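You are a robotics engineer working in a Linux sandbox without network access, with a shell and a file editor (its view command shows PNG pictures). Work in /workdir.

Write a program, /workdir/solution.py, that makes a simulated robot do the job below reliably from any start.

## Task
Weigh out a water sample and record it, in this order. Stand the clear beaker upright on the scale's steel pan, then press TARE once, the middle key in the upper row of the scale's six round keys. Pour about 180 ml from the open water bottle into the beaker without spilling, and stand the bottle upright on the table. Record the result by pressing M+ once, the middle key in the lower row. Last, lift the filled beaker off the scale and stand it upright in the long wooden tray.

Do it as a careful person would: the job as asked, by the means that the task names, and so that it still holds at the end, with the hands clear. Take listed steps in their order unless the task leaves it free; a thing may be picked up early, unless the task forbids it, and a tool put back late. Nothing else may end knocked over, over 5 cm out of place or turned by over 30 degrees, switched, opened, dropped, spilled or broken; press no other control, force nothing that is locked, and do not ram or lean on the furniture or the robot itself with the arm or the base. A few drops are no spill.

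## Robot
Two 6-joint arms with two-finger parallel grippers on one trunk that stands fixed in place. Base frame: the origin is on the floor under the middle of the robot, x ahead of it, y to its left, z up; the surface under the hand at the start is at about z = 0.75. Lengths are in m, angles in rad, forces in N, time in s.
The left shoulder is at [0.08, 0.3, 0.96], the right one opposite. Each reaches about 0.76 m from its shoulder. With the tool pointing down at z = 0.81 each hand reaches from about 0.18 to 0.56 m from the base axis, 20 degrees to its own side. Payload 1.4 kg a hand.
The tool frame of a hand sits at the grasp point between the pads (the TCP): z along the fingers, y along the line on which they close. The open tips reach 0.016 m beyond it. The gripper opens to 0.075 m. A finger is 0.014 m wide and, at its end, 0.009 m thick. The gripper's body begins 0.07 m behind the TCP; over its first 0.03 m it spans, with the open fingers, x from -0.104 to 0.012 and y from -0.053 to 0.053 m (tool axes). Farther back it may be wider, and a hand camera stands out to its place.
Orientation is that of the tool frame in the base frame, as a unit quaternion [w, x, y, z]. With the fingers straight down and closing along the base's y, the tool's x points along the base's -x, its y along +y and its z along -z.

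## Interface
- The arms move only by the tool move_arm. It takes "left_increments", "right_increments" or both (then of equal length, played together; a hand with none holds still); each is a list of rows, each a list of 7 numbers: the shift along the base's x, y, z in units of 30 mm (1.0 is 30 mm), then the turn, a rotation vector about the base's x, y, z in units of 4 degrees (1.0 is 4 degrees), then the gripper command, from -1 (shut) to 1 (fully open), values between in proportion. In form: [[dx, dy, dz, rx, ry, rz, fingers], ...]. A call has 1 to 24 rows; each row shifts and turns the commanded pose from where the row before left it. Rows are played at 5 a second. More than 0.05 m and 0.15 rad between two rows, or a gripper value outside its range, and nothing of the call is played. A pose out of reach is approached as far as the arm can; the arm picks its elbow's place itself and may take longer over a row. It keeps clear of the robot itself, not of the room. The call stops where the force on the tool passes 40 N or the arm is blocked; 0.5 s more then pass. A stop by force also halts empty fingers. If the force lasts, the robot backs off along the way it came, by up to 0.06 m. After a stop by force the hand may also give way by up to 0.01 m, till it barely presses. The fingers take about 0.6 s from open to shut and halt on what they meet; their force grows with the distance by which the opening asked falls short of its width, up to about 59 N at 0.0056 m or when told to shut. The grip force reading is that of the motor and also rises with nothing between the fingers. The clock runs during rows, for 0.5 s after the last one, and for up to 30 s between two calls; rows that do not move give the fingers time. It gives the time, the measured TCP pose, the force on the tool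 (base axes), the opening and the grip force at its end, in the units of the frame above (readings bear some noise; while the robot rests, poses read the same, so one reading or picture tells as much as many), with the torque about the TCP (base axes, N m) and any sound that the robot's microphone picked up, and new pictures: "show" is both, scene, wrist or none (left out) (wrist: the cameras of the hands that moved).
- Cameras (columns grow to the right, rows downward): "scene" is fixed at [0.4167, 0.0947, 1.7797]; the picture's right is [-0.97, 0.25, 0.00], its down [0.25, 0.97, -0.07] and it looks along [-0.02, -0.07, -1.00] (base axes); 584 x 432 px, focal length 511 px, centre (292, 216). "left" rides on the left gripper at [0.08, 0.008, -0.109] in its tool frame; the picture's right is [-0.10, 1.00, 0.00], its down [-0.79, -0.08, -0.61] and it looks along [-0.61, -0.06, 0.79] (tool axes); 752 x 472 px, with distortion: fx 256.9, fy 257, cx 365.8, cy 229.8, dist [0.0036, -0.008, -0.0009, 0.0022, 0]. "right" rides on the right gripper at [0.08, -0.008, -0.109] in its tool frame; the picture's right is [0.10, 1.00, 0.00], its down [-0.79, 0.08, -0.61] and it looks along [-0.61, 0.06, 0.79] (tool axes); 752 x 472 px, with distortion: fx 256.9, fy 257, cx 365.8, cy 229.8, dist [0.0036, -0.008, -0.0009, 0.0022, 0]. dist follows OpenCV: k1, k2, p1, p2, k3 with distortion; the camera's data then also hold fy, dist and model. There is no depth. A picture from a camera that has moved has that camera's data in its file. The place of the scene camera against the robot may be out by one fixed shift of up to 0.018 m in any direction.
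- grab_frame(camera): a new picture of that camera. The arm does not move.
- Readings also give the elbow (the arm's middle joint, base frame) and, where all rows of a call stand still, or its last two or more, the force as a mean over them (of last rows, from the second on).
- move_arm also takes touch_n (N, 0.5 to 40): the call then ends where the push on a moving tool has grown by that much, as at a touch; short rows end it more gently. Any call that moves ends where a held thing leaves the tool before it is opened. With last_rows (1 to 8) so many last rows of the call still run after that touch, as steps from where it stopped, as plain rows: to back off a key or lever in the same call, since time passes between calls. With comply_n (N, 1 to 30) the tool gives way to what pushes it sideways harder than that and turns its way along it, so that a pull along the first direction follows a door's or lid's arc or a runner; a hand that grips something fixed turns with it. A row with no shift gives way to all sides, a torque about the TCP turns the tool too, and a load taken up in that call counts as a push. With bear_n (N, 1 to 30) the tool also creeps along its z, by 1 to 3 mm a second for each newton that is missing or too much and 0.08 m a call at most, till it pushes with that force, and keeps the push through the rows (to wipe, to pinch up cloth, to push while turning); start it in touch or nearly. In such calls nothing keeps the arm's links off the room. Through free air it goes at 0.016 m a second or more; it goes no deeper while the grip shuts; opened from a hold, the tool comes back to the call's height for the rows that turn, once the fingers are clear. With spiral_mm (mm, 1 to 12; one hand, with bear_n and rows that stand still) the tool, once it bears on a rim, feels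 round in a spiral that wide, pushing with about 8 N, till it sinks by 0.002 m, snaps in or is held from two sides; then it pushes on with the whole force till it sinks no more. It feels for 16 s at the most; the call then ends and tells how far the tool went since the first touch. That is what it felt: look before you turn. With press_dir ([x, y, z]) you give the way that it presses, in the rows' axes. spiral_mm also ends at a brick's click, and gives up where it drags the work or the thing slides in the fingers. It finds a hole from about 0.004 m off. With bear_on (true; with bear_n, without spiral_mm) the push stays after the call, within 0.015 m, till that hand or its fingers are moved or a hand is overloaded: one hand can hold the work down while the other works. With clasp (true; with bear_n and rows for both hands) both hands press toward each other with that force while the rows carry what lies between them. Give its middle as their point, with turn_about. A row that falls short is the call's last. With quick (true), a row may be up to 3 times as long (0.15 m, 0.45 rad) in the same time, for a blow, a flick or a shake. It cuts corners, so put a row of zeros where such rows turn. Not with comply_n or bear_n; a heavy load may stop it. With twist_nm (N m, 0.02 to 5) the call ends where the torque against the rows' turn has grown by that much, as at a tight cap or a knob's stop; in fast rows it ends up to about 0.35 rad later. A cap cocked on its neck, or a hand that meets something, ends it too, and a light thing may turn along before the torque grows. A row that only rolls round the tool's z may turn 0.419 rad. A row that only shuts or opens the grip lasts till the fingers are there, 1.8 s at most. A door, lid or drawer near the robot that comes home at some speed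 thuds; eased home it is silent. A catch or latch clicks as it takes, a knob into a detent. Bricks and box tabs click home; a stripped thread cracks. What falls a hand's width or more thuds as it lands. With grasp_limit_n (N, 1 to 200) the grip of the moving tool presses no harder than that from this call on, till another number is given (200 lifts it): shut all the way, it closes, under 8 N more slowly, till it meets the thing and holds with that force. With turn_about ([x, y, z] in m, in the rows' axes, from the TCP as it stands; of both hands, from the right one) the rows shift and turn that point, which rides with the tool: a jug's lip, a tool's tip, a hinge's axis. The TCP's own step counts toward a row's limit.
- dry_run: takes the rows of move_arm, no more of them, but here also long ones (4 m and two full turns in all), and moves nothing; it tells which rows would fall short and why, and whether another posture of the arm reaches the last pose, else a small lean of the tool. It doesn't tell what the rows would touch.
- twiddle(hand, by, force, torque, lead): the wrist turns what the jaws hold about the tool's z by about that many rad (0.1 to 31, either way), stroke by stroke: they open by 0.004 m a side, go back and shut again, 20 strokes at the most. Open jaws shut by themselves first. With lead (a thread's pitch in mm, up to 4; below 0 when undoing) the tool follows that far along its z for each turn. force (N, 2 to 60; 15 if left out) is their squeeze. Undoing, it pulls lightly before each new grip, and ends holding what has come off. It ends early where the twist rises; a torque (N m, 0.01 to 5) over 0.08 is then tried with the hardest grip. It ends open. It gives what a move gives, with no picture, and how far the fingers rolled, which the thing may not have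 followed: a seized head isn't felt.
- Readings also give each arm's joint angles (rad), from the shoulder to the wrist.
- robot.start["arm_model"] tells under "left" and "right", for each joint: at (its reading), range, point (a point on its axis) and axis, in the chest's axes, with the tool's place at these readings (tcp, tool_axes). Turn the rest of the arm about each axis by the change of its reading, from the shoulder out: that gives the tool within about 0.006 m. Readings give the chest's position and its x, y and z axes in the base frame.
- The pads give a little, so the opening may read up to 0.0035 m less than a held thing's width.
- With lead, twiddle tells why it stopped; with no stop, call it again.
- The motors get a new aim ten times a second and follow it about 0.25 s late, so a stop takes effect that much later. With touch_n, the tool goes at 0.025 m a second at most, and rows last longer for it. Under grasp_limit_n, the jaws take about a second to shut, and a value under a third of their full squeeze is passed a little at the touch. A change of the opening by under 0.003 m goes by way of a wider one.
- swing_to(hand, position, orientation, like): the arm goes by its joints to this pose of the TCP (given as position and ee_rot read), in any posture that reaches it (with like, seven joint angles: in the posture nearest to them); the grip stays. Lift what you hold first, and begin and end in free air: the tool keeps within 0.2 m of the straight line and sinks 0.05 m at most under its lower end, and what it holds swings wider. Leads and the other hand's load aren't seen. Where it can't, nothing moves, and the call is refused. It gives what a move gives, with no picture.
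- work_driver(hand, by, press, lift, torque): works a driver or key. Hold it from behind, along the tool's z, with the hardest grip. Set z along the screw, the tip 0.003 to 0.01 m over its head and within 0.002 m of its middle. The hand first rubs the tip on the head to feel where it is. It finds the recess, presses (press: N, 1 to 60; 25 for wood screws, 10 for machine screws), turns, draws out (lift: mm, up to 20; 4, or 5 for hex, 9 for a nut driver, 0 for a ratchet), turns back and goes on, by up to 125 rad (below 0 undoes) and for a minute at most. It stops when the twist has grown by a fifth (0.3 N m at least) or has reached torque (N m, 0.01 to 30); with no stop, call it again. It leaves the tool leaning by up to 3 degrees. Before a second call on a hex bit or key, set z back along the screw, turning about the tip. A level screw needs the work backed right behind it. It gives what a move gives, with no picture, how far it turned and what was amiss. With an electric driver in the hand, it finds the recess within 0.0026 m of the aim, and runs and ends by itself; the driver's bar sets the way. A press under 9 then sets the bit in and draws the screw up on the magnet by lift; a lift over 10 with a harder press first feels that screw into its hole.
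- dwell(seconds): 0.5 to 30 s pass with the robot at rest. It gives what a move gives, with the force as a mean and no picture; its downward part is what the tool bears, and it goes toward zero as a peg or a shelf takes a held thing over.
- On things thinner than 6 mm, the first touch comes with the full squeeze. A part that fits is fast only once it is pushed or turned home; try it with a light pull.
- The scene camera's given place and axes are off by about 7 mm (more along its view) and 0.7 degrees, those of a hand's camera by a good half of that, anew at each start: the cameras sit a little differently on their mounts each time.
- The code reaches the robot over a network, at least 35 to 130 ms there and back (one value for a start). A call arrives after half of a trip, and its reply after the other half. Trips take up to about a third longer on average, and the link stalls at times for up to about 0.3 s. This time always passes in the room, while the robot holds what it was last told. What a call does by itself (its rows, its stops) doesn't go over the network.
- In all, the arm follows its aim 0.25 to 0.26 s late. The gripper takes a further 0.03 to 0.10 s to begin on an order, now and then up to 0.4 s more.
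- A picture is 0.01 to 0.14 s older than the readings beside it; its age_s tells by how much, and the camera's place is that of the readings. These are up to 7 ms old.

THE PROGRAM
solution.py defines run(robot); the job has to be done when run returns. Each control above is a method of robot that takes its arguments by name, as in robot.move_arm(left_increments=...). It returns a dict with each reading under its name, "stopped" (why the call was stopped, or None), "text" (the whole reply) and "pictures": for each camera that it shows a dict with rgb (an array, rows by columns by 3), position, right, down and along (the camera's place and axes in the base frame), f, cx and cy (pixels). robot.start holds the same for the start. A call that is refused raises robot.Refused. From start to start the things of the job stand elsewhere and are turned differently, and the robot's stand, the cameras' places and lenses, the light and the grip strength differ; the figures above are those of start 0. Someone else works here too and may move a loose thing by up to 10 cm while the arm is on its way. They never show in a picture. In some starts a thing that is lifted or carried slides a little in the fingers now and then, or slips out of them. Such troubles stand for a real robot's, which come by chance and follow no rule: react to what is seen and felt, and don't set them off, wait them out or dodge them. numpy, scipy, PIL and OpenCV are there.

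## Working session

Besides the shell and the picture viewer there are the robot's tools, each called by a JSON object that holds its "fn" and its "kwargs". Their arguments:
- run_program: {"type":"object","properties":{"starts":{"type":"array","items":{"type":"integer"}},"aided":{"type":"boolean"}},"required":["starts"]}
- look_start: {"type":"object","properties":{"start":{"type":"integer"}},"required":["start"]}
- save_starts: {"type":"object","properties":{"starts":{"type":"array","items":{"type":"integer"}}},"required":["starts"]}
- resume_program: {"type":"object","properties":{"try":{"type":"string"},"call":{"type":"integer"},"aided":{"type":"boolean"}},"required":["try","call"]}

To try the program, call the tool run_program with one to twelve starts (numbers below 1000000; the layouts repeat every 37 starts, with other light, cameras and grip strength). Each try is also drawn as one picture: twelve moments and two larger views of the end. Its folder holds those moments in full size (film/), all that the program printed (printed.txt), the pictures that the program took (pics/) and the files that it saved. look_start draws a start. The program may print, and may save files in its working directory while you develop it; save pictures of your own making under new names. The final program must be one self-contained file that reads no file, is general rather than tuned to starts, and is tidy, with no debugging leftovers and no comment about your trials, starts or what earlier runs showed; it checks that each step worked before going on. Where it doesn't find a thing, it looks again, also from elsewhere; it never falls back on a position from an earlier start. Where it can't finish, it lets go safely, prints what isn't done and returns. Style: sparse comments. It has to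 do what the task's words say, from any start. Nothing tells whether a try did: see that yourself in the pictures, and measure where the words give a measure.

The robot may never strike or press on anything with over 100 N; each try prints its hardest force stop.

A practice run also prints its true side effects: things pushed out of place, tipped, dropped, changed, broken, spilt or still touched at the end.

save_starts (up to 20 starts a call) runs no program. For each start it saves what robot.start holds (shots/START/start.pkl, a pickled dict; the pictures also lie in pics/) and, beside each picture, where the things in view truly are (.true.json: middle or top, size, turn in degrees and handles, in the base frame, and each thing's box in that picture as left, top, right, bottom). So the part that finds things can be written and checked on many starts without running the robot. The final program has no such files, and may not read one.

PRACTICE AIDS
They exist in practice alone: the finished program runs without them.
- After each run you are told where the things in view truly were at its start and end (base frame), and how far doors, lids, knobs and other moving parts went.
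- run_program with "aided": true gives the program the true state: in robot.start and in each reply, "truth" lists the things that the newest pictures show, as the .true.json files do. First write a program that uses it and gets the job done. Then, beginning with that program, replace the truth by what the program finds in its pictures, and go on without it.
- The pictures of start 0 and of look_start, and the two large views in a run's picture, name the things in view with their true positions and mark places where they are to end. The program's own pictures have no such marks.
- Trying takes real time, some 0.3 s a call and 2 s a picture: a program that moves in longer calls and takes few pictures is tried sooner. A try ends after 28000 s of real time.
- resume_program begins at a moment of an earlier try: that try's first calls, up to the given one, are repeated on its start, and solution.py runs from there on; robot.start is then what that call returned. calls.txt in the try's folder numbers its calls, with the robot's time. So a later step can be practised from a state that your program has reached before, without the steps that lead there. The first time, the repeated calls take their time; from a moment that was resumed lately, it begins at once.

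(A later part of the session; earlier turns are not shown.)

{"fn": "run_program", "kwargs": {"starts": [101,102,103,104,105,106]}}

```text
start 101: the program ran to its end; ended at 361 s after 234 calls; force stops 0; side effects: none; picture: runs/028_start101/film.png
truly, at the start (base frame, m): lab beaker middle [0.626, -0.078, 0.797], turned -17.0 degrees; weighing surface top [0.638, 0.177, 0.857], turned 0.0 degrees; tare key middle [0.7, 0.047, 0.821], slid to -0.0 (shut 0.0, open 0.001); water bottle middle [0.46, -0.088, 0.856], turned 16.0 degrees; work table top [0.857, -0.2, 0.75], turned 0.0 degrees; memory plus key middle [0.695, 0.032, 0.809], slid to -0.0 (shut 0.0, open 0.001); weight tray top [0.59, -0.21, 0.756], turned 0.0 degrees; steel weighing bowl middle [0.5, -0.35, 0.774], turned 0.0 degrees; scale power switch middle [0.52, 0.141, 0.805], turned to 12.0 degrees (shut -12.0, open 12.0); wooden weight tray middle [0.59, -0.21, 0.758], turned 0.0 degrees; steel scale pan middle [0.638, 0.177, 0.851], turned 0.0 degrees; bench scale middle [0.638, 0.151, 0.802], turned 0.0 degrees; ballast tub middle [0.578, -0.512, 0.793], turned 28.0 degrees; soup spoon middle [0.675, -0.55, 0.759], turned 79.0 degrees; zero key middle [0.682, 0.047, 0.821], slid to -0.0 (shut 0.0, open 0.001); pieces key middle [0.677, 0.032, 0.809], slid to -0.0 (shut 0.0, open 0.001)
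truly, at the end (base frame, m): lab beaker middle [0.58, -0.202, 0.803], turned -29.0 degrees; weighing surface top [0.638, 0.177, 0.857], turned 0.0 degrees; water bottle middle [0.67, 0.378, 0.856], turned 17.0 degrees; work table top [0.857, -0.2, 0.75], turned 0.0 degrees; weight tray top [0.59, -0.21, 0.756], turned 0.0 degrees; steel weighing bowl middle [0.5, -0.35, 0.774], turned 0.0 degrees; wooden weight tray middle [0.59, -0.21, 0.758], turned 0.0 degrees; scale power switch middle [0.52, 0.141, 0.805], turned to 12.0 degrees (shut -12.0, open 12.0); steel scale pan middle [0.638, 0.177, 0.851], turned 0.0 degrees; bench scale middle [0.638, 0.151, 0.802], turned 0.0 degrees; ballast tub middle [0.578, -0.512, 0.793], turned 28.0 degrees; pieces key middle [0.677, 0.032, 0.809], slid to -0.0 (shut 0.0, open 0.001); nut middle [0.753, -0.337, 0.758], turned 13.0 degrees; zero key middle [0.682, 0.047, 0.821], slid to -0.0 (shut 0.0, open 0.001); nut middle [0.763, -0.351, 0.758], turned 31.0 degrees; nut middle [0.772, -0.346, 0.766], turned 17.0 degrees
truly, parts that move: tare key slides from 0 (shut) to 1 (open) mm: -0 at the start, -0 to 1.1 on the way, -0 at the end; memory plus key slides from 0 (shut) to 1 (open) mm: -0 at the start, -0 to 0.7 on the way, -0 at the end; scale power switch turns from -12 (shut) to 12 (open) degrees: 12 at the start, 12 to 12 on the way, 12 at the end; zero key slides from 0 (shut) to 1 (open) mm: -0 at the start, -0 to -0 on the way, -0 at the end; pieces key slides from 0 (shut) to 1 (open) mm: -0 at the start, -0 to -0 on the way, -0 at the end; cal key slides from 0 (shut) to 1 (open) mm: -0 at the start, -0 to -0 on the way, -0 at the end; unit key slides from 0 (shut) to 1 (open) mm: -0 at the start, -0 to -0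 on the way, -0 at the end; weight case lid turns from 0 (shut) to 105 (open) degrees: -0 at the start, -0 to -0 on the way, -0 at the end
Done: 180 g of water weighed out and recorded.

start 102: the program ran to its end; ended at 368 s after 238 calls; force stops 0; side effects: none; picture: runs/028_start102/film.png
truly, at the start (base frame, m): lab beaker middle [0.588, -0.071, 0.797], turned 56.0 degrees; weighing surface top [0.588, 0.177, 0.857], turned 0.0 degrees; tare key middle [0.65, 0.047, 0.821], slid to -0.0 (shut 0.0, open 0.001); water bottle middle [0.426, -0.07, 0.856], turned -110.0 degrees; work table top [0.807, -0.2, 0.75], turned 0.0 degrees; memory plus key middle [0.645, 0.032, 0.809], slid to -0.0 (shut 0.0, open 0.001); weight tray top [0.54, -0.21, 0.756], turned 0.0 degrees; steel weighing bowl middle [0.45, -0.35, 0.774], turned 0.0 degrees; scale power switch middle [0.47, 0.141, 0.805], turned to 12.0 degrees (shut -12.0, open 12.0); wooden weight tray middle [0.54, -0.21, 0.758], turned 0.0 degrees; steel scale pan middle [0.588, 0.177, 0.851], turned 0.0 degrees; bench scale middle [0.588, 0.151, 0.802], turned 0.0 degrees; ballast tub middle [0.528, -0.512, 0.793], turned 28.0 degrees; nut middle [0.713, -0.351, 0.758], turned 31.0 degrees; yellow sample dish middle [0.72, -0.34, 0.763], turned 0.0 degrees; nut middle [0.722, -0.346, 0.766], turned 17.0 degrees
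truly, at the end (base frame, m): lab beaker middle [0.542, -0.202, 0.803], turned 36.0 degrees; weighing surface top [0.588, 0.177, 0.857], turned 0.0 degrees; water bottle middle [0.625, 0.377, 0.856], turned -74.0 degrees; work table top [0.807, -0.2, 0.75], turned 0.0 degrees; weight tray top [0.54, -0.21, 0.756], turned 0.0 degrees; steel weighing bowl middle [0.45, -0.35, 0.774], turned 0.0 degrees; wooden weight tray middle [0.54, -0.21, 0.758], turned 0.0 degrees; scale power switch middle [0.47, 0.141, 0.805], turned to 12.0 degrees (shut -12.0, open 12.0); steel scale pan middle [0.588, 0.177, 0.851], turned 0.0 degrees; bench scale middle [0.588, 0.151, 0.802], turned 0.0 degrees; ballast tub middle [0.528, -0.512, 0.793], turned 28.0 degrees; nut middle [0.703, -0.337, 0.758], turned 13.0 degrees; zero key middle [0.632, 0.047, 0.821], slid to -0.0 (shut 0.0, open 0.001); nut middle [0.713, -0.351, 0.758], turned 31.0 degrees; nut middle [0.722, -0.346, 0.766], turned 17.0 degrees; yellow sample dish middle [0.72, -0.34, 0.763], turned 0.0 degrees
truly, parts that move: tare key slides from 0 (shut) to 1 (open) mm: -0 at the start, -0 to 1.1 on the way, -0 at the end; memory plus key slides from 0 (shut) to 1 (open) mm: -0 at the start, -0 to 1.1 on the way, -0 at the end; scale power switch turns from -12 (shut) to 12 (open) degrees: 12 at the start, 12 to 12 on the way, 12 at the end; zero key slides from 0 (shut) to 1 (open) mm: -0 at the start, -0 to -0 on the way, -0 at the end; pieces key slides from 0 (shut) to 1 (open) mm: -0 at the start, -0 to -0 on the way, -0 at the end; cal key slides from 0 (shut) to 1 (open) mm: -0 at the start, -0 to -0 on the way, -0 at the end; unit key slides from 0 (shut) to 1 (open) mm: -0 at the start, -0 to -0 on the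 way, -0 at the end; weight case lid turns from 0 (shut) to 105 (open) degrees: -0 at the start, -0 to -0 on the way, -0 at the end
Done: 179 g of water weighed out and recorded.

start 103: the program ran to its end; ended at 374 s after 236 calls; force stops 0; side effects: none; picture: runs/028_start103/film.png
truly, at the start (base frame, m): lab beaker middle [0.592, -0.081, 0.797], turned -98.0 degrees; weighing surface top [0.588, 0.177, 0.857], turned 0.0 degrees; tare key middle [0.65, 0.047, 0.821], slid to -0.0 (shut 0.0, open 0.001); water bottle middle [0.399, 0.06, 0.856], turned -137.0 degrees; work table top [0.807, -0.2, 0.75], turned 0.0 degrees; memory plus key middle [0.645, 0.032, 0.809], slid to -0.0 (shut 0.0, open 0.001); weight tray top [0.54, -0.21, 0.756], turned 0.0 degrees; steel weighing bowl middle [0.45, -0.35, 0.774], turned 0.0 degrees; scale power switch middle [0.47, 0.141, 0.805], turned to 12.0 degrees (shut -12.0, open 12.0); wooden weight tray middle [0.54, -0.21, 0.758], turned 0.0 degrees; steel scale pan middle [0.588, 0.177, 0.851], turned 0.0 degrees; bench scale middle [0.588, 0.151, 0.802], turned 0.0 degrees; ballast tub middle [0.528, -0.512, 0.793], turned 28.0 degrees; nut middle [0.703, -0.337, 0.758], turned 13.0 degrees; nut middle [0.713, -0.351, 0.758], turned 31.0 degrees; yellow sample dish middle [0.72, -0.34, 0.763], turned 0.0 degrees
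truly, at the end (base frame, m): lab beaker middle [0.536, -0.202, 0.803], turned -109.0 degrees; weighing surface top [0.588, 0.177, 0.857], turned 0.0 degrees; water bottle middle [0.62, 0.377, 0.856], turned -74.0 degrees; work table top [0.807, -0.2, 0.75], turned 0.0 degrees; weight tray top [0.54, -0.21, 0.756], turned 0.0 degrees; steel weighing bowl middle [0.45, -0.35, 0.774], turned 0.0 degrees; wooden weight tray middle [0.54, -0.21, 0.758], turned 0.0 degrees; scale power switch middle [0.47, 0.141, 0.805], turned to 12.0 degrees (shut -12.0, open 12.0); steel scale pan middle [0.588, 0.177, 0.851], turned 0.0 degrees; bench scale middle [0.588, 0.151, 0.802], turned 0.0 degrees; ballast tub middle [0.528, -0.512, 0.793], turned 28.0 degrees; pieces key middle [0.627, 0.032, 0.809], slid to -0.0 (shut 0.0, open 0.001); nut middle [0.703, -0.337, 0.758], turned 13.0 degrees; nut middle [0.713, -0.351, 0.758], turned 31.0 degrees; nut middle [0.722, -0.346, 0.766], turned 17.0 degrees; yellow sample dish middle [0.72, -0.34, 0.763], turned 0.0 degrees
truly, parts that move: tare key slides from 0 (shut) to 1 (open) mm: -0 at the start, -0 to 1 on the way, -0 at the end; memory plus key slides from 0 (shut) to 1 (open) mm: -0 at the start, -0 to 1.1 on the way, -0 at the end; scale power switch turns from -12 (shut) to 12 (open) degrees: 12 at the start, 12 to 12 on the way, 12 at the end; zero key slides from 0 (shut) to 1 (open) mm: -0 at the start, -0 to -0 on the way, -0 at the end; pieces key slides from 0 (shut) to 1 (open) mm: -0 at the start, -0 to -0 on the way, -0 at the end; cal key slides from 0 (shut) to 1 (open) mm: -0 at the start, -0 to -0 on the way, -0 at the end; unit key slides from 0 (shut) to 1 (open) mm: -0 at the start, -0 to -0 on the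 way, -0 at the end; weight case lid turns from 0 (shut) to 105 (open) degrees: -0 at the start, -0 to -0 on the way, -0 at the end
Done: 179 g of water weighed out and recorded.

start 104: the program ran to its end; ended at 362 s after 231 calls; force stops 0; side effects: none; picture: runs/028_start104/film.png
truly, at the start (base frame, m): lab beaker middle [0.691, -0.076, 0.797], turned -131.0 degrees; weighing surface top [0.638, 0.177, 0.857], turned 0.0 degrees; tare key middle [0.7, 0.047, 0.821], slid to -0.0 (shut 0.0, open 0.001); water bottle middle [0.454, -0.08, 0.856], turned -114.0 degrees; work table top [0.857, -0.2, 0.75], turned 0.0 degrees; memory plus key middle [0.695, 0.032, 0.809], slid to -0.0 (shut 0.0, open 0.001); weight tray top [0.59, -0.21, 0.756], turned 0.0 degrees; steel weighing bowl middle [0.5, -0.35, 0.774], turned 0.0 degrees; scale power switch middle [0.52, 0.141, 0.805], turned to 12.0 degrees (shut -12.0, open 12.0); wooden weight tray middle [0.59, -0.21, 0.758], turned 0.0 degrees; steel scale pan middle [0.638, 0.177, 0.851], turned 0.0 degrees; bench scale middle [0.638, 0.151, 0.802], turned 0.0 degrees; ballast tub middle [0.578, -0.512, 0.793], turned 28.0 degrees; zero key middle [0.682, 0.047, 0.821], slid to -0.0 (shut 0.0, open 0.001); yellow sample dish middle [0.77, -0.34, 0.763], turned 0.0 degrees; nut middle [0.772, -0.346, 0.766], turned 17.0 degrees
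truly, at the end (base frame, m): lab beaker middle [0.586, -0.203, 0.803], turned -142.0 degrees; weighing surface top [0.638, 0.177, 0.857], turned 0.0 degrees; tare key middle [0.7, 0.047, 0.821], slid to -0.0 (shut 0.0, open 0.001); water bottle middle [0.673, 0.379, 0.856], turned -113.0 degrees; work table top [0.857, -0.2, 0.75], turned 0.0 degrees; weight tray top [0.59, -0.21, 0.756], turned 0.0 degrees; steel weighing bowl middle [0.5, -0.35, 0.774], turned 0.0 degrees; wooden weight tray middle [0.59, -0.21, 0.758], turned 0.0 degrees; scale power switch middle [0.52, 0.141, 0.805], turned to 12.0 degrees (shut -12.0, open 12.0); steel scale pan middle [0.638, 0.177, 0.851], turned 0.0 degrees; ballast tub middle [0.578, -0.512, 0.793], turned 28.0 degrees; bench scale middle [0.638, 0.151, 0.802], turned 0.0 degrees; nut middle [0.753, -0.337, 0.758], turned 13.0 degrees; pieces key middle [0.677, 0.032, 0.809], slid to -0.0 (shut 0.0, open 0.001); zero key middle [0.682, 0.047, 0.821], slid to -0.0 (shut 0.0, open 0.001); nut middle [0.763, -0.351, 0.758], turned 31.0 degrees
truly, parts that move: tare key slides from 0 (shut) to 1 (open) mm: -0 at the start, -0 to 1.1 on the way, -0 at the end; memory plus key slides from 0 (shut) to 1 (open) mm: -0 at the start, -0 to 1.1 on the way, -0 at the end; scale power switch turns from -12 (shut) to 12 (open) degrees: 12 at the start, 12 to 12 on the way, 12 at the end; zero key slides from 0 (shut) to 1 (open) mm: -0 at the start, -0 to -0 on the way, -0 at the end; pieces key slides from 0 (shut) to 1 (open) mm: -0 at the start, -0 to -0 on the way, -0 at the end; cal key slides from 0 (shut) to 1 (open) mm: -0 at the start, -0 to -0 on the way, -0 at the end; unit key slides from 0 (shut) to 1 (open) mm: -0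 at the start, -0 to -0 on the way, -0 at the end; weight case lid turns from 0 (shut) to 105 (open) degrees: -0 at the start, -0 to -0 on the way, -0 at the end
Done: 176 g of water weighed out and recorded.

start 105: the program ran to its end; ended at 369 s after 239 calls; force stops 0; side effects: none; picture: runs/028_start105/film.png
truly, at the start (base frame, m): lab beaker middle [0.543, -0.037, 0.797], turned -155.0 degrees; weighing surface top [0.638, 0.227, 0.857], turned 0.0 degrees; tare key middle [0.7, 0.097, 0.821], slid to -0.0 (shut 0.0, open 0.001); water bottle middle [0.448, 0.09, 0.856], turned -169.0 degrees; work table top [0.857, -0.15, 0.75], turned 0.0 degrees; memory plus key middle [0.695, 0.082, 0.809], slid to -0.0 (shut 0.0, open 0.001); weight tray top [0.59, -0.16, 0.756], turned 0.0 degrees; steel weighing bowl middle [0.5, -0.3, 0.774], turned 0.0 degrees; steel scale pan middle [0.638, 0.227, 0.851], turned 0.0 degrees; ballast tub middle [0.578, -0.462, 0.793], turned 28.0 degrees; bench scale middle [0.638, 0.201, 0.802], turned 0.0 degrees; wooden weight tray middle [0.59, -0.16, 0.758], turned 0.0 degrees; soup spoon middle [0.675, -0.5, 0.759], turned 79.0 degrees; zero key middle [0.682, 0.097, 0.821], slid to -0.0 (shut 0.0, open 0.001); pieces key middle [0.677, 0.082, 0.809], slid to -0.0 (shut 0.0, open 0.001); nut middle [0.753, -0.287, 0.758], turned 13.0 degrees
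truly, at the end (base frame, m): lab beaker middle [0.58, -0.157, 0.803], turned -167.0 degrees; weighing surface top [0.638, 0.227, 0.857], turned 0.0 degrees; water bottle middle [0.674, 0.424, 0.856], turned -103.0 degrees; work table top [0.857, -0.15, 0.75], turned 0.0 degrees; weight tray top [0.59, -0.16, 0.756], turned 0.0 degrees; steel weighing bowl middle [0.5, -0.3, 0.774], turned 0.0 degrees; wooden weight tray middle [0.59, -0.16, 0.758], turned 0.0 degrees; scale power switch middle [0.52, 0.191, 0.805], turned to 12.0 degrees (shut -12.0, open 12.0); steel scale pan middle [0.638, 0.227, 0.851], turned 0.0 degrees; bench scale middle [0.638, 0.201, 0.802], turned 0.0 degrees; ballast tub middle [0.578, -0.462, 0.793], turned 28.0 degrees; nut middle [0.753, -0.287, 0.758], turned 13.0 degrees; nut middle [0.763, -0.301, 0.758], turned 31.0 degrees; nut middle [0.772, -0.296, 0.766], turned 17.0 degrees; pieces key middle [0.677, 0.082, 0.809], slid to -0.0 (shut 0.0, open 0.001); yellow sample dish middle [0.77, -0.29, 0.763], turned 0.0 degrees
truly, parts that move: tare key slides from 0 (shut) to 1 (open) mm: -0 at the start, -0 to 1.2 on the way, -0 at the end; memory plus key slides from 0 (shut) to 1 (open) mm: -0 at the start, -0 to 1.2 on the way, -0 at the end; zero key slides from 0 (shut) to 1 (open) mm: -0 at the start, -0 to -0 on the way, -0 at the end; pieces key slides from 0 (shut) to 1 (open) mm: -0 at the start, -0 to -0 on the way, -0 at the end; unit key slides from 0 (shut) to 1 (open) mm: -0 at the start, -0 to -0 on the way, -0 at the end; scale power switch turns from -12 (shut) to 12 (open) degrees: 12 at the start, 12 to 12 on the way, 12 at the end; cal key slides from 0 (shut) to 1 (open) mm: -0 at the start, -0 to -0 on the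 way, -0 at the end; weight case lid turns from 0 (shut) to 105 (open) degrees: -0 at the start, -0 to -0 on the way, -0 at the end
Done: 180 g of water weighed out and recorded.

start 106: the program ran to its end; ended at 379 s after 243 calls; force stops 0; side effects: none; picture: runs/028_start106/film.png
truly, at the start (base frame, m): lab beaker middle [0.555, -0.069, 0.797], turned -166.0 degrees; weighing surface top [0.588, 0.177, 0.857], turned 0.0 degrees; tare key middle [0.65, 0.047, 0.821], slid to -0.0 (shut 0.0, open 0.001); water bottle middle [0.41, 0.05, 0.856], turned 148.0 degrees; work table top [0.807, -0.2, 0.75], turned 0.0 degrees; memory plus key middle [0.645, 0.032, 0.809], slid to -0.0 (shut 0.0, open 0.001); weight tray top [0.54, -0.21, 0.756], turned 0.0 degrees; steel weighing bowl middle [0.45, -0.35, 0.774], turned 0.0 degrees; scale power switch middle [0.47, 0.141, 0.805], turned to 12.0 degrees (shut -12.0, open 12.0); wooden weight tray middle [0.54, -0.21, 0.758], turned 0.0 degrees; steel scale pan middle [0.588, 0.177, 0.851], turned 0.0 degrees; bench scale middle [0.588, 0.151, 0.802], turned 0.0 degrees; ballast tub middle [0.528, -0.512, 0.793], turned 28.0 degrees; nut middle [0.703, -0.337, 0.758], turned 13.0 degrees; soup spoon middle [0.625, -0.55, 0.759], turned 79.0 degrees; nut middle [0.713, -0.351, 0.758], turned 31.0 degrees
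truly, at the end (base frame, m): lab beaker middle [0.533, -0.205, 0.803], turned 179.0 degrees; weighing surface top [0.588, 0.177, 0.857], turned 0.0 degrees; tare key middle [0.65, 0.047, 0.821], slid to -0.0 (shut 0.0, open 0.001); water bottle middle [0.625, 0.376, 0.856], turned -151.0 degrees; work table top [0.807, -0.2, 0.75], turned 0.0 degrees; memory plus key middle [0.645, 0.032, 0.809], slid to -0.0 (shut 0.0, open 0.001); weight tray top [0.54, -0.21, 0.756], turned 0.0 degrees; steel weighing bowl middle [0.45, -0.35, 0.774], turned 0.0 degrees; wooden weight tray middle [0.54, -0.21, 0.758], turned 0.0 degrees; scale power switch middle [0.47, 0.141, 0.805], turned to 12.0 degrees (shut -12.0, open 12.0); steel scale pan middle [0.588, 0.177, 0.851], turned 0.0 degrees; bench scale middle [0.588, 0.151, 0.802], turned 0.0 degrees; ballast tub middle [0.528, -0.512, 0.793], turned 28.0 degrees; nut middle [0.703, -0.337, 0.758], turned 13.0 degrees; zero key middle [0.632, 0.047, 0.821], slid to -0.0 (shut 0.0, open 0.001); nut middle [0.713, -0.351, 0.758], turned 31.0 degrees
truly, parts that move: tare key slides from 0 (shut) to 1 (open) mm: -0 at the start, -0 to 0.6 on the way, -0 at the end; memory plus key slides from 0 (shut) to 1 (open) mm: -0 at the start, -0 to 0.7 on the way, -0 at the end; scale power switch turns from -12 (shut) to 12 (open) degrees: 12 at the start, 12 to 12 on the way, 12 at the end; zero key slides from 0 (shut) to 1 (open) mm: -0 at the start, -0 to -0 on the way, -0 at the end; pieces key slides from 0 (shut) to 1 (open) mm: -0 at the start, -0 to -0 on the way, -0 at the end; cal key slides from 0 (shut) to 1 (open) mm: -0 at the start, -0 to -0 on the way, -0 at the end; unit key slides from 0 (shut) to 1 (open) mm: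 -0 at the start, -0 to -0 on the way, -0 at the end; weight case lid turns from 0 (shut) to 105 (open) degrees: -0 at the start, -0 to -0 on the way, -0 at the end
Done: 180 g of water weighed out and recorded.
```

```bash
cd /workdir; cmp solution.py dev/final_v17.py && echo same; wc -l solution.py; ls runs | tail -12
```

```text
same
1344 solution.py
027_start52
027_start63
027_start65
027_start68
027_start69
027_start71
028_start101
028_start102
028_start103
028_start104
028_start105
028_start106
```

View /workdir/runs/028_start105/film.png

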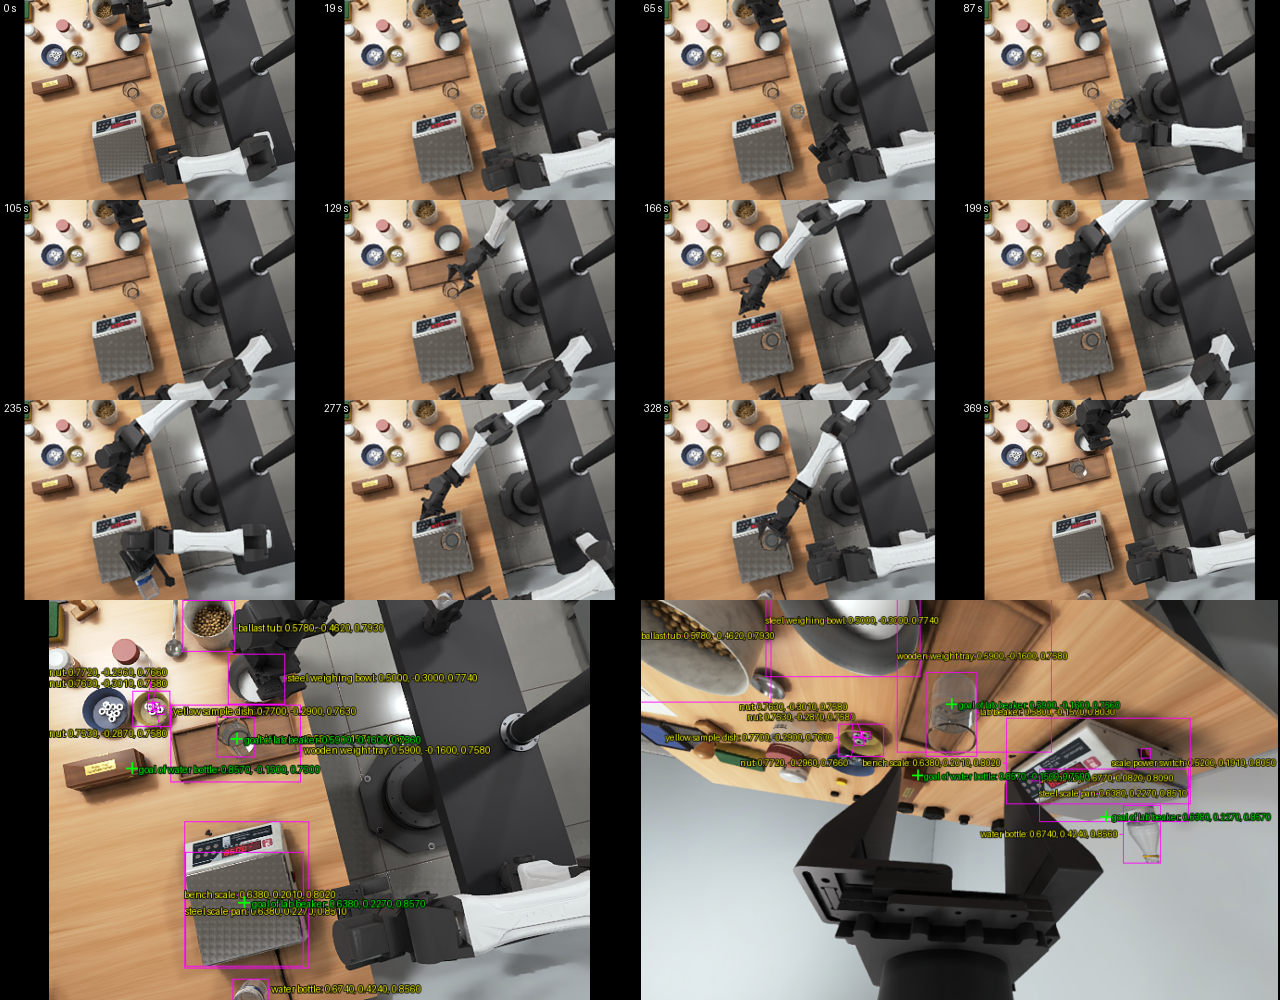

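{"fn": "run_program", "kwargs": {"starts": [107,108,109,110,111,112]}}

```text
start 107: the program ran to its end; ended at 387 s after 243 calls; force stops 0; side effects: none; picture: runs/029_start107/film.png
truly, at the start (base frame, m): lab beaker middle [0.722, -0.052, 0.797], turned 17.0 degrees; weighing surface top [0.588, 0.177, 0.857], turned 0.0 degrees; tare key middle [0.65, 0.047, 0.821], slid to -0.0 (shut 0.0, open 0.001); water bottle middle [0.379, -0.084, 0.856], turned -168.0 degrees; work table top [0.807, -0.2, 0.75], turned 0.0 degrees; memory plus key middle [0.645, 0.032, 0.809], slid to -0.0 (shut 0.0, open 0.001); weight tray top [0.599, -0.175, 0.756], turned -90.0 degrees; steel weighing bowl middle [0.45, -0.35, 0.774], turned 0.0 degrees; scale power switch middle [0.47, 0.141, 0.805], turned to 12.0 degrees (shut -12.0, open 12.0); steel scale pan middle [0.588, 0.177, 0.851], turned 0.0 degrees; bench scale middle [0.588, 0.151, 0.802], turned 0.0 degrees; ballast tub middle [0.528, -0.512, 0.793], turned 28.0 degrees; wooden weight tray middle [0.599, -0.175, 0.758], turned -90.0 degrees; nut middle [0.703, -0.337, 0.758], turned 13.0 degrees; nut middle [0.713, -0.351, 0.758], turned 31.0 degrees; soup spoon middle [0.625, -0.55, 0.759], turned 79.0 degrees
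truly, at the end (base frame, m): lab beaker middle [0.595, -0.169, 0.803], turned 9.0 degrees; weighing surface top [0.588, 0.177, 0.857], turned 0.0 degrees; tare key middle [0.65, 0.047, 0.821], slid to -0.0 (shut 0.0, open 0.001); water bottle middle [0.624, 0.379, 0.856], turned -105.0 degrees; work table top [0.807, -0.2, 0.75], turned 0.0 degrees; memory plus key middle [0.645, 0.032, 0.809], slid to -0.0 (shut 0.0, open 0.001); weight tray top [0.599, -0.175, 0.756], turned -90.0 degrees; steel weighing bowl middle [0.45, -0.35, 0.774], turned 0.0 degrees; wooden weight tray middle [0.599, -0.175, 0.758], turned -90.0 degrees; scale power switch middle [0.47, 0.141, 0.805], turned to 12.0 degrees (shut -12.0, open 12.0); steel scale pan middle [0.588, 0.177, 0.851], turned 0.0 degrees; bench scale middle [0.588, 0.151, 0.802], turned 0.0 degrees; pieces key middle [0.627, 0.032, 0.809], slid to -0.0 (shut 0.0, open 0.001); zero key middle [0.632, 0.047, 0.821], slid to -0.0 (shut 0.0, open 0.001); cal key middle [0.663, 0.032, 0.809], slid to -0.0 (shut 0.0, open 0.001); nut middle [0.703, -0.337, 0.758], turned 13.0 degrees
truly, parts that move: tare key slides from 0 (shut) to 1 (open) mm: -0 at the start, -0 to 0.8 on the way, -0 at the end; memory plus key slides from 0 (shut) to 1 (open) mm: -0 at the start, -0 to 1 on the way, -0 at the end; scale power switch turns from -12 (shut) to 12 (open) degrees: 12 at the start, 12 to 12 on the way, 12 at the end; zero key slides from 0 (shut) to 1 (open) mm: -0 at the start, -0 to -0 on the way, -0 at the end; pieces key slides from 0 (shut) to 1 (open) mm: -0 at the start, -0 to -0 on the way, -0 at the end; cal key slides from 0 (shut) to 1 (open) mm: -0 at the start, -0 to -0 on the way, -0 at the end; unit key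 slides from 0 (shut) to 1 (open) mm: -0 at the start, -0 to -0 on the way, -0 at the end; weight case lid turns from 0 (shut) to 105 (open) degrees: -0 at the start, -0 to -0 on the way, -0 at the end
Done: 182 g of water weighed out and recorded.

start 108: the program ran to its end; ended at 357 s after 238 calls; force stops 0; side effects: none; picture: runs/029_start108/film.png
truly, at the start (base frame, m): lab beaker middle [0.54, -0.075, 0.797], turned 175.0 degrees; weighing surface top [0.588, 0.177, 0.857], turned 0.0 degrees; tare key middle [0.65, 0.047, 0.821], slid to -0.0 (shut 0.0, open 0.001); water bottle middle [0.383, -0.043, 0.856], turned 43.0 degrees; work table top [0.807, -0.2, 0.75], turned 0.0 degrees; memory plus key middle [0.645, 0.032, 0.809], slid to -0.0 (shut 0.0, open 0.001); weight tray top [0.54, -0.21, 0.756], turned 0.0 degrees; steel weighing bowl middle [0.45, -0.35, 0.774], turned 0.0 degrees; scale power switch middle [0.47, 0.141, 0.805], turned to 12.0 degrees (shut -12.0, open 12.0); wooden weight tray middle [0.54, -0.21, 0.758], turned 0.0 degrees; steel scale pan middle [0.588, 0.177, 0.851], turned 0.0 degrees; bench scale middle [0.588, 0.151, 0.802], turned 0.0 degrees; ballast tub middle [0.528, -0.512, 0.793], turned 28.0 degrees; nut middle [0.703, -0.337, 0.758], turned 13.0 degrees; soup spoon middle [0.625, -0.55, 0.759], turned 79.0 degrees; nut middle [0.713, -0.351, 0.758], turned 31.0 degrees
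truly, at the end (base frame, m): lab beaker middle [0.542, -0.203, 0.803], turned 161.0 degrees; weighing surface top [0.588, 0.177, 0.857], turned 0.0 degrees; water bottle middle [0.614, 0.379, 0.856], turned 103.0 degrees; work table top [0.807, -0.2, 0.75], turned 0.0 degrees; weight tray top [0.54, -0.21, 0.756], turned 0.0 degrees; steel weighing bowl middle [0.45, -0.35, 0.774], turned 0.0 degrees; wooden weight tray middle [0.54, -0.21, 0.758], turned 0.0 degrees; scale power switch middle [0.47, 0.141, 0.805], turned to 12.0 degrees (shut -12.0, open 12.0); steel scale pan middle [0.588, 0.177, 0.851], turned 0.0 degrees; bench scale middle [0.588, 0.151, 0.802], turned 0.0 degrees; ballast tub middle [0.528, -0.512, 0.793], turned 28.0 degrees; pieces key middle [0.627, 0.032, 0.809], slid to -0.0 (shut 0.0, open 0.001); nut middle [0.703, -0.337, 0.758], turned 13.0 degrees; zero key middle [0.632, 0.047, 0.821], slid to -0.0 (shut 0.0, open 0.001); nut middle [0.713, -0.351, 0.758], turned 31.0 degrees; nut middle [0.722, -0.346, 0.766], turned 17.0 degrees
truly, parts that move: tare key slides from 0 (shut) to 1 (open) mm: -0 at the start, -0 to 0.9 on the way, -0 at the end; memory plus key slides from 0 (shut) to 1 (open) mm: -0 at the start, -0 to 0.8 on the way, -0 at the end; scale power switch turns from -12 (shut) to 12 (open) degrees: 12 at the start, 12 to 12 on the way, 12 at the end; zero key slides from 0 (shut) to 1 (open) mm: -0 at the start, -0 to -0 on the way, -0 at the end; pieces key slides from 0 (shut) to 1 (open) mm: -0 at the start, -0 to -0 on the way, -0 at the end; cal key slides from 0 (shut) to 1 (open) mm: -0 at the start, -0 to -0 on the way, -0 at the end; unit key slides from 0 (shut) to 1 (open) mm: -0 at the start, -0 to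 -0 on the way, -0 at the end; weight case lid turns from 0 (shut) to 105 (open) degrees: -0 at the start, -0 to -0 on the way, -0 at the end
Done: 176 g of water weighed out and recorded.

start 109: the program ran to its end; ended at 368 s after 245 calls; force stops 0; side effects: none; picture: runs/029_start109/film.png
truly, at the start (base frame, m): lab beaker middle [0.747, -0.061, 0.797], turned -168.0 degrees; weighing surface top [0.588, 0.177, 0.857], turned 0.0 degrees; tare key middle [0.65, 0.047, 0.821], slid to -0.0 (shut 0.0, open 0.001); water bottle middle [0.386, -0.048, 0.856], turned 150.0 degrees; work table top [0.807, -0.2, 0.75], turned 0.0 degrees; memory plus key middle [0.645, 0.032, 0.809], slid to -0.0 (shut 0.0, open 0.001); weight tray top [0.54, -0.21, 0.756], turned 0.0 degrees; steel weighing bowl middle [0.45, -0.35, 0.774], turned 0.0 degrees; scale power switch middle [0.47, 0.141, 0.805], turned to 12.0 degrees (shut -12.0, open 12.0); wooden weight tray middle [0.54, -0.21, 0.758], turned 0.0 degrees; steel scale pan middle [0.588, 0.177, 0.851], turned 0.0 degrees; bench scale middle [0.588, 0.151, 0.802], turned 0.0 degrees; ballast tub middle [0.528, -0.512, 0.793], turned 28.0 degrees; nut middle [0.703, -0.337, 0.758], turned 13.0 degrees; soup spoon middle [0.625, -0.55, 0.759], turned 79.0 degrees; nut middle [0.713, -0.351, 0.758], turned 31.0 degrees
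truly, at the end (base frame, m): lab beaker middle [0.533, -0.204, 0.803], turned -172.0 degrees; weighing surface top [0.588, 0.177, 0.857], turned 0.0 degrees; water bottle middle [0.624, 0.377, 0.856], turned -149.0 degrees; work table top [0.807, -0.2, 0.75], turned 0.0 degrees; weight tray top [0.54, -0.21, 0.756], turned 0.0 degrees; steel weighing bowl middle [0.45, -0.35, 0.774], turned 0.0 degrees; wooden weight tray middle [0.54, -0.21, 0.758], turned 0.0 degrees; scale power switch middle [0.47, 0.141, 0.805], turned to 12.0 degrees (shut -12.0, open 12.0); steel scale pan middle [0.588, 0.177, 0.851], turned 0.0 degrees; bench scale middle [0.588, 0.151, 0.802], turned 0.0 degrees; ballast tub middle [0.528, -0.512, 0.793], turned 28.0 degrees; pieces key middle [0.627, 0.032, 0.809], slid to -0.0 (shut 0.0, open 0.001); nut middle [0.703, -0.337, 0.758], turned 13.0 degrees; zero key middle [0.632, 0.047, 0.821], slid to -0.0 (shut 0.0, open 0.001); nut middle [0.713, -0.351, 0.758], turned 31.0 degrees; nut middle [0.722, -0.346, 0.766], turned 17.0 degrees
truly, parts that move: tare key slides from 0 (shut) to 1 (open) mm: -0 at the start, -0 to 1.1 on the way, -0 at the end; memory plus key slides from 0 (shut) to 1 (open) mm: -0 at the start, -0 to 0.5 on the way, -0 at the end; scale power switch turns from -12 (shut) to 12 (open) degrees: 12 at the start, 12 to 12 on the way, 12 at the end; zero key slides from 0 (shut) to 1 (open) mm: -0 at the start, -0 to -0 on the way, -0 at the end; pieces key slides from 0 (shut) to 1 (open) mm: -0 at the start, -0 to -0 on the way, -0 at the end; cal key slides from 0 (shut) to 1 (open) mm: -0 at the start, -0 to -0 on the way, -0 at the end; unit key slides from 0 (shut) to 1 (open) mm: -0 at the start, -0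 to -0 on the way, -0 at the end; weight case lid turns from 0 (shut) to 105 (open) degrees: -0 at the start, -0 to -0 on the way, -0 at the end
Done: 180 g of water weighed out and recorded.

start 110: the program ran to its end; ended at 365 s after 245 calls; force stops 0; side effects: none; picture: runs/029_start110/film.png
truly, at the start (base frame, m): lab beaker middle [0.659, -0.058, 0.797], turned 5.0 degrees; weighing surface top [0.538, 0.177, 0.857], turned 0.0 degrees; tare key middle [0.6, 0.047, 0.821], slid to -0.0 (shut 0.0, open 0.001); water bottle middle [0.46, -0.1, 0.856], turned 175.0 degrees; weight tray top [0.49, -0.21, 0.756], turned 0.0 degrees; steel weighing bowl middle [0.4, -0.35, 0.774], turned 0.0 degrees; scale power switch middle [0.42, 0.141, 0.805], turned to 12.0 degrees (shut -12.0, open 12.0); wooden weight tray middle [0.49, -0.21, 0.758], turned 0.0 degrees; steel scale pan middle [0.538, 0.177, 0.851], turned 0.0 degrees; bench scale middle [0.538, 0.151, 0.802], turned 0.0 degrees; ballast tub middle [0.478, -0.512, 0.793], turned 28.0 degrees; nut middle [0.653, -0.337, 0.758], turned 13.0 degrees; nut middle [0.663, -0.351, 0.758], turned 31.0 degrees; nut middle [0.672, -0.346, 0.766], turned 17.0 degrees; yellow sample dish middle [0.67, -0.34, 0.763], turned 0.0 degrees; nut middle [0.672, -0.336, 0.758], turned 51.0 degrees
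truly, at the end (base frame, m): lab beaker middle [0.494, -0.2, 0.803], turned -6.0 degrees; weighing surface top [0.538, 0.177, 0.857], turned 0.0 degrees; tare key middle [0.6, 0.047, 0.821], slid to -0.0 (shut 0.0, open 0.001); water bottle middle [0.566, 0.38, 0.856], turned 173.0 degrees; work table top [0.757, -0.2, 0.75], turned 0.0 degrees; weight tray top [0.49, -0.21, 0.756], turned 0.0 degrees; steel weighing bowl middle [0.4, -0.35, 0.774], turned 0.0 degrees; steel scale pan middle [0.538, 0.177, 0.851], turned 0.0 degrees; wooden weight tray middle [0.49, -0.21, 0.758], turned 0.0 degrees; scale power switch middle [0.42, 0.141, 0.805], turned to 12.0 degrees (shut -12.0, open 12.0); bench scale middle [0.538, 0.151, 0.802], turned 0.0 degrees; ballast tub middle [0.478, -0.512, 0.793], turned 28.0 degrees; zero key middle [0.582, 0.047, 0.821], slid to -0.0 (shut 0.0, open 0.001); nut middle [0.653, -0.337, 0.758], turned 13.0 degrees; pieces key middle [0.577, 0.032, 0.809], slid to -0.0 (shut 0.0, open 0.001); nut middle [0.663, -0.351, 0.758], turned 31.0 degrees
truly, parts that move: tare key slides from 0 (shut) to 1 (open) mm: -0 at the start, -0 to 0.8 on the way, -0 at the end; scale power switch turns from -12 (shut) to 12 (open) degrees: 12 at the start, 12 to 12 on the way, 12 at the end; zero key slides from 0 (shut) to 1 (open) mm: -0 at the start, -0 to -0 on the way, -0 at the end; cal key slides from 0 (shut) to 1 (open) mm: -0 at the start, -0 to -0 on the way, -0 at the end; unit key slides from 0 (shut) to 1 (open) mm: -0 at the start, -0 to -0 on the way, -0 at the end; memory plus key slides from 0 (shut) to 1 (open) mm: -0 at the start, -0 to 1.1 on the way, -0 at the end; pieces key slides from 0 (shut) to 1 (open) mm: -0 at the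 start, -0 to -0 on the way, -0 at the end; weight case lid turns from 0 (shut) to 105 (open) degrees: -0 at the start, -0 to -0 on the way, -0 at the end
Done: 180 g of water weighed out and recorded.

start 111: the program ran to its end; ended at 479 s after 304 calls; force stops 0; side effects: none; picture: runs/029_start111/film.png
truly, at the start (base frame, m): lab beaker middle [0.518, -0.06, 0.797], turned 116.0 degrees; weighing surface top [0.588, 0.177, 0.857], turned 0.0 degrees; tare key middle [0.65, 0.047, 0.821], slid to -0.0 (shut 0.0, open 0.001); water bottle middle [0.397, 0.014, 0.856], turned 96.0 degrees; work table top [0.807, -0.2, 0.75], turned 0.0 degrees; memory plus key middle [0.645, 0.032, 0.809], slid to -0.0 (shut 0.0, open 0.001); weight tray top [0.54, -0.21, 0.756], turned 0.0 degrees; steel weighing bowl middle [0.45, -0.35, 0.774], turned 0.0 degrees; scale power switch middle [0.47, 0.141, 0.805], turned to 12.0 degrees (shut -12.0, open 12.0); wooden weight tray middle [0.54, -0.21, 0.758], turned 0.0 degrees; steel scale pan middle [0.588, 0.177, 0.851], turned 0.0 degrees; bench scale middle [0.588, 0.151, 0.802], turned 0.0 degrees; ballast tub middle [0.528, -0.512, 0.793], turned 28.0 degrees; nut middle [0.703, -0.337, 0.758], turned 13.0 degrees; nut middle [0.713, -0.351, 0.758], turned 31.0 degrees; soup spoon middle [0.625, -0.55, 0.759], turned 79.0 degrees
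truly, at the end (base frame, m): lab beaker middle [0.539, -0.204, 0.803], turned 119.0 degrees; weighing surface top [0.588, 0.177, 0.857], turned 0.0 degrees; tare key middle [0.65, 0.047, 0.821], slid to -0.0 (shut 0.0, open 0.001); water bottle middle [0.617, 0.379, 0.856], turned 155.0 degrees; work table top [0.807, -0.2, 0.75], turned 0.0 degrees; weight tray top [0.54, -0.21, 0.756], turned 0.0 degrees; steel weighing bowl middle [0.45, -0.35, 0.774], turned 0.0 degrees; wooden weight tray middle [0.54, -0.21, 0.758], turned 0.0 degrees; scale power switch middle [0.47, 0.141, 0.805], turned to 12.0 degrees (shut -12.0, open 12.0); steel scale pan middle [0.588, 0.177, 0.851], turned 0.0 degrees; bench scale middle [0.588, 0.151, 0.802], turned 0.0 degrees; ballast tub middle [0.528, -0.512, 0.793], turned 28.0 degrees; pieces key middle [0.627, 0.032, 0.809], slid to -0.0 (shut 0.0, open 0.001); nut middle [0.703, -0.337, 0.758], turned 13.0 degrees; zero key middle [0.632, 0.047, 0.821], slid to -0.0 (shut 0.0, open 0.001); nut middle [0.713, -0.351, 0.758], turned 31.0 degrees
truly, parts that move: tare key slides from 0 (shut) to 1 (open) mm: -0 at the start, -0 to 1 on the way, -0 at the end; memory plus key slides from 0 (shut) to 1 (open) mm: -0 at the start, -0 to 0.6 on the way, -0 at the end; scale power switch turns from -12 (shut) to 12 (open) degrees: 12 at the start, 12 to 12 on the way, 12 at the end; zero key slides from 0 (shut) to 1 (open) mm: -0 at the start, -0 to -0 on the way, -0 at the end; pieces key slides from 0 (shut) to 1 (open) mm: -0 at the start, -0 to -0 on the way, -0 at the end; cal key slides from 0 (shut) to 1 (open) mm: -0 at the start, -0 to -0 on the way, -0 at the end; unit key slides from 0 (shut) to 1 (open) mm: -0 at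 the start, -0 to -0 on the way, -0 at the end; weight case lid turns from 0 (shut) to 105 (open) degrees: -0 at the start, -0 to -0 on the way, -0 at the end
Setback: the right arm did not get there (stopped in row 7 (right hand): the held thing left the tool; the commanded pose is now the measured one).
Setback: the right arm did not get there (stopped in row 10 (right hand): the held thing left the tool; the commanded pose is now the measured one).
Done: 180 g of water weighed out and recorded.

start 112: the program ran to its end; ended at 354 s after 234 calls; force stops 0; side effects: none; picture: runs/029_start112/film.png
truly, at the start (base frame, m): lab beaker middle [0.569, -0.062, 0.797], turned -164.0 degrees; weighing surface top [0.588, 0.177, 0.857], turned 0.0 degrees; tare key middle [0.65, 0.047, 0.821], slid to -0.0 (shut 0.0, open 0.001); water bottle middle [0.391, 0.09, 0.856], turned 37.0 degrees; work table top [0.807, -0.2, 0.75], turned 0.0 degrees; memory plus key middle [0.645, 0.032, 0.809], slid to -0.0 (shut 0.0, open 0.001); weight tray top [0.54, -0.21, 0.756], turned 0.0 degrees; steel weighing bowl middle [0.45, -0.35, 0.774], turned 0.0 degrees; scale power switch middle [0.47, 0.141, 0.805], turned to 12.0 degrees (shut -12.0, open 12.0); wooden weight tray middle [0.54, -0.21, 0.758], turned 0.0 degrees; steel scale pan middle [0.588, 0.177, 0.851], turned 0.0 degrees; bench scale middle [0.588, 0.151, 0.802], turned 0.0 degrees; ballast tub middle [0.528, -0.512, 0.793], turned 28.0 degrees; nut middle [0.703, -0.337, 0.758], turned 13.0 degrees; soup spoon middle [0.625, -0.55, 0.759], turned 79.0 degrees; yellow sample dish middle [0.72, -0.34, 0.763], turned 0.0 degrees
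truly, at the end (base frame, m): lab beaker middle [0.536, -0.202, 0.803], turned -177.0 degrees; weighing surface top [0.588, 0.177, 0.857], turned 0.0 degrees; water bottle middle [0.622, 0.377, 0.856], turned 100.0 degrees; work table top [0.807, -0.2, 0.75], turned 0.0 degrees; weight tray top [0.54, -0.21, 0.756], turned 0.0 degrees; steel weighing bowl middle [0.45, -0.35, 0.774], turned 0.0 degrees; wooden weight tray middle [0.54, -0.21, 0.758], turned 0.0 degrees; scale power switch middle [0.47, 0.141, 0.805], turned to 12.0 degrees (shut -12.0, open 12.0); steel scale pan middle [0.588, 0.177, 0.851], turned 0.0 degrees; bench scale middle [0.588, 0.151, 0.802], turned 0.0 degrees; ballast tub middle [0.528, -0.512, 0.793], turned 28.0 degrees; pieces key middle [0.627, 0.032, 0.809], slid to -0.0 (shut 0.0, open 0.001); nut middle [0.703, -0.337, 0.758], turned 13.0 degrees; nut middle [0.713, -0.351, 0.758], turned 31.0 degrees; nut middle [0.722, -0.346, 0.766], turned 17.0 degrees; yellow sample dish middle [0.72, -0.34, 0.763], turned 0.0 degrees
truly, parts that move: tare key slides from 0 (shut) to 1 (open) mm: -0 at the start, -0 to 1.1 on the way, -0 at the end; memory plus key slides from 0 (shut) to 1 (open) mm: -0 at the start, -0 to 1.1 on the way, -0 at the end; scale power switch turns from -12 (shut) to 12 (open) degrees: 12 at the start, 12 to 12 on the way, 12 at the end; zero key slides from 0 (shut) to 1 (open) mm: -0 at the start, -0 to -0 on the way, -0 at the end; cal key slides from 0 (shut) to 1 (open) mm: -0 at the start, -0 to -0 on the way, -0 at the end; unit key slides from 0 (shut) to 1 (open) mm: -0 at the start, -0 to -0 on the way, -0 at the end; pieces key slides from 0 (shut) to 1 (open) mm: -0 at the start, -0 to -0 on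 the way, -0 at the end; weight case lid turns from 0 (shut) to 105 (open) degrees: -0 at the start, -0 to -0 on the way, -0 at the end
Done: 181 g of water weighed out and recorded.
```

```bash
cd /workdir; ls runs/029_start111; cat runs/029_start111/printed.txt; grep -n -i -E "left the tool|click|thud|sound|stopp" runs/029_start111/calls.txt | cut -c1-330; echo; grep -n -i -E "click|thud" runs/029_start109/calls.txt | cut -c1-330; head -5 runs/029_start111/calls.txt | cut -c1-300
```

```text
calls.txt
film
film.png
pics
printed.txt
solution.py
Setback: the right arm did not get there (stopped in row 7 (right hand): the held thing left the tool; the commanded pose is now the measured one).
Setback: the right arm did not get there (stopped in row 10 (right hand): the held thing left the tool; the commanded pose is now the measured one).
Done: 180 g of water weighed out and recorded.

1 2.0 s move_arm
2 4.0 s move_arm
3 6.8 s move_arm
4 6.8 s grab_frame
5 9.2 s move_arm
```

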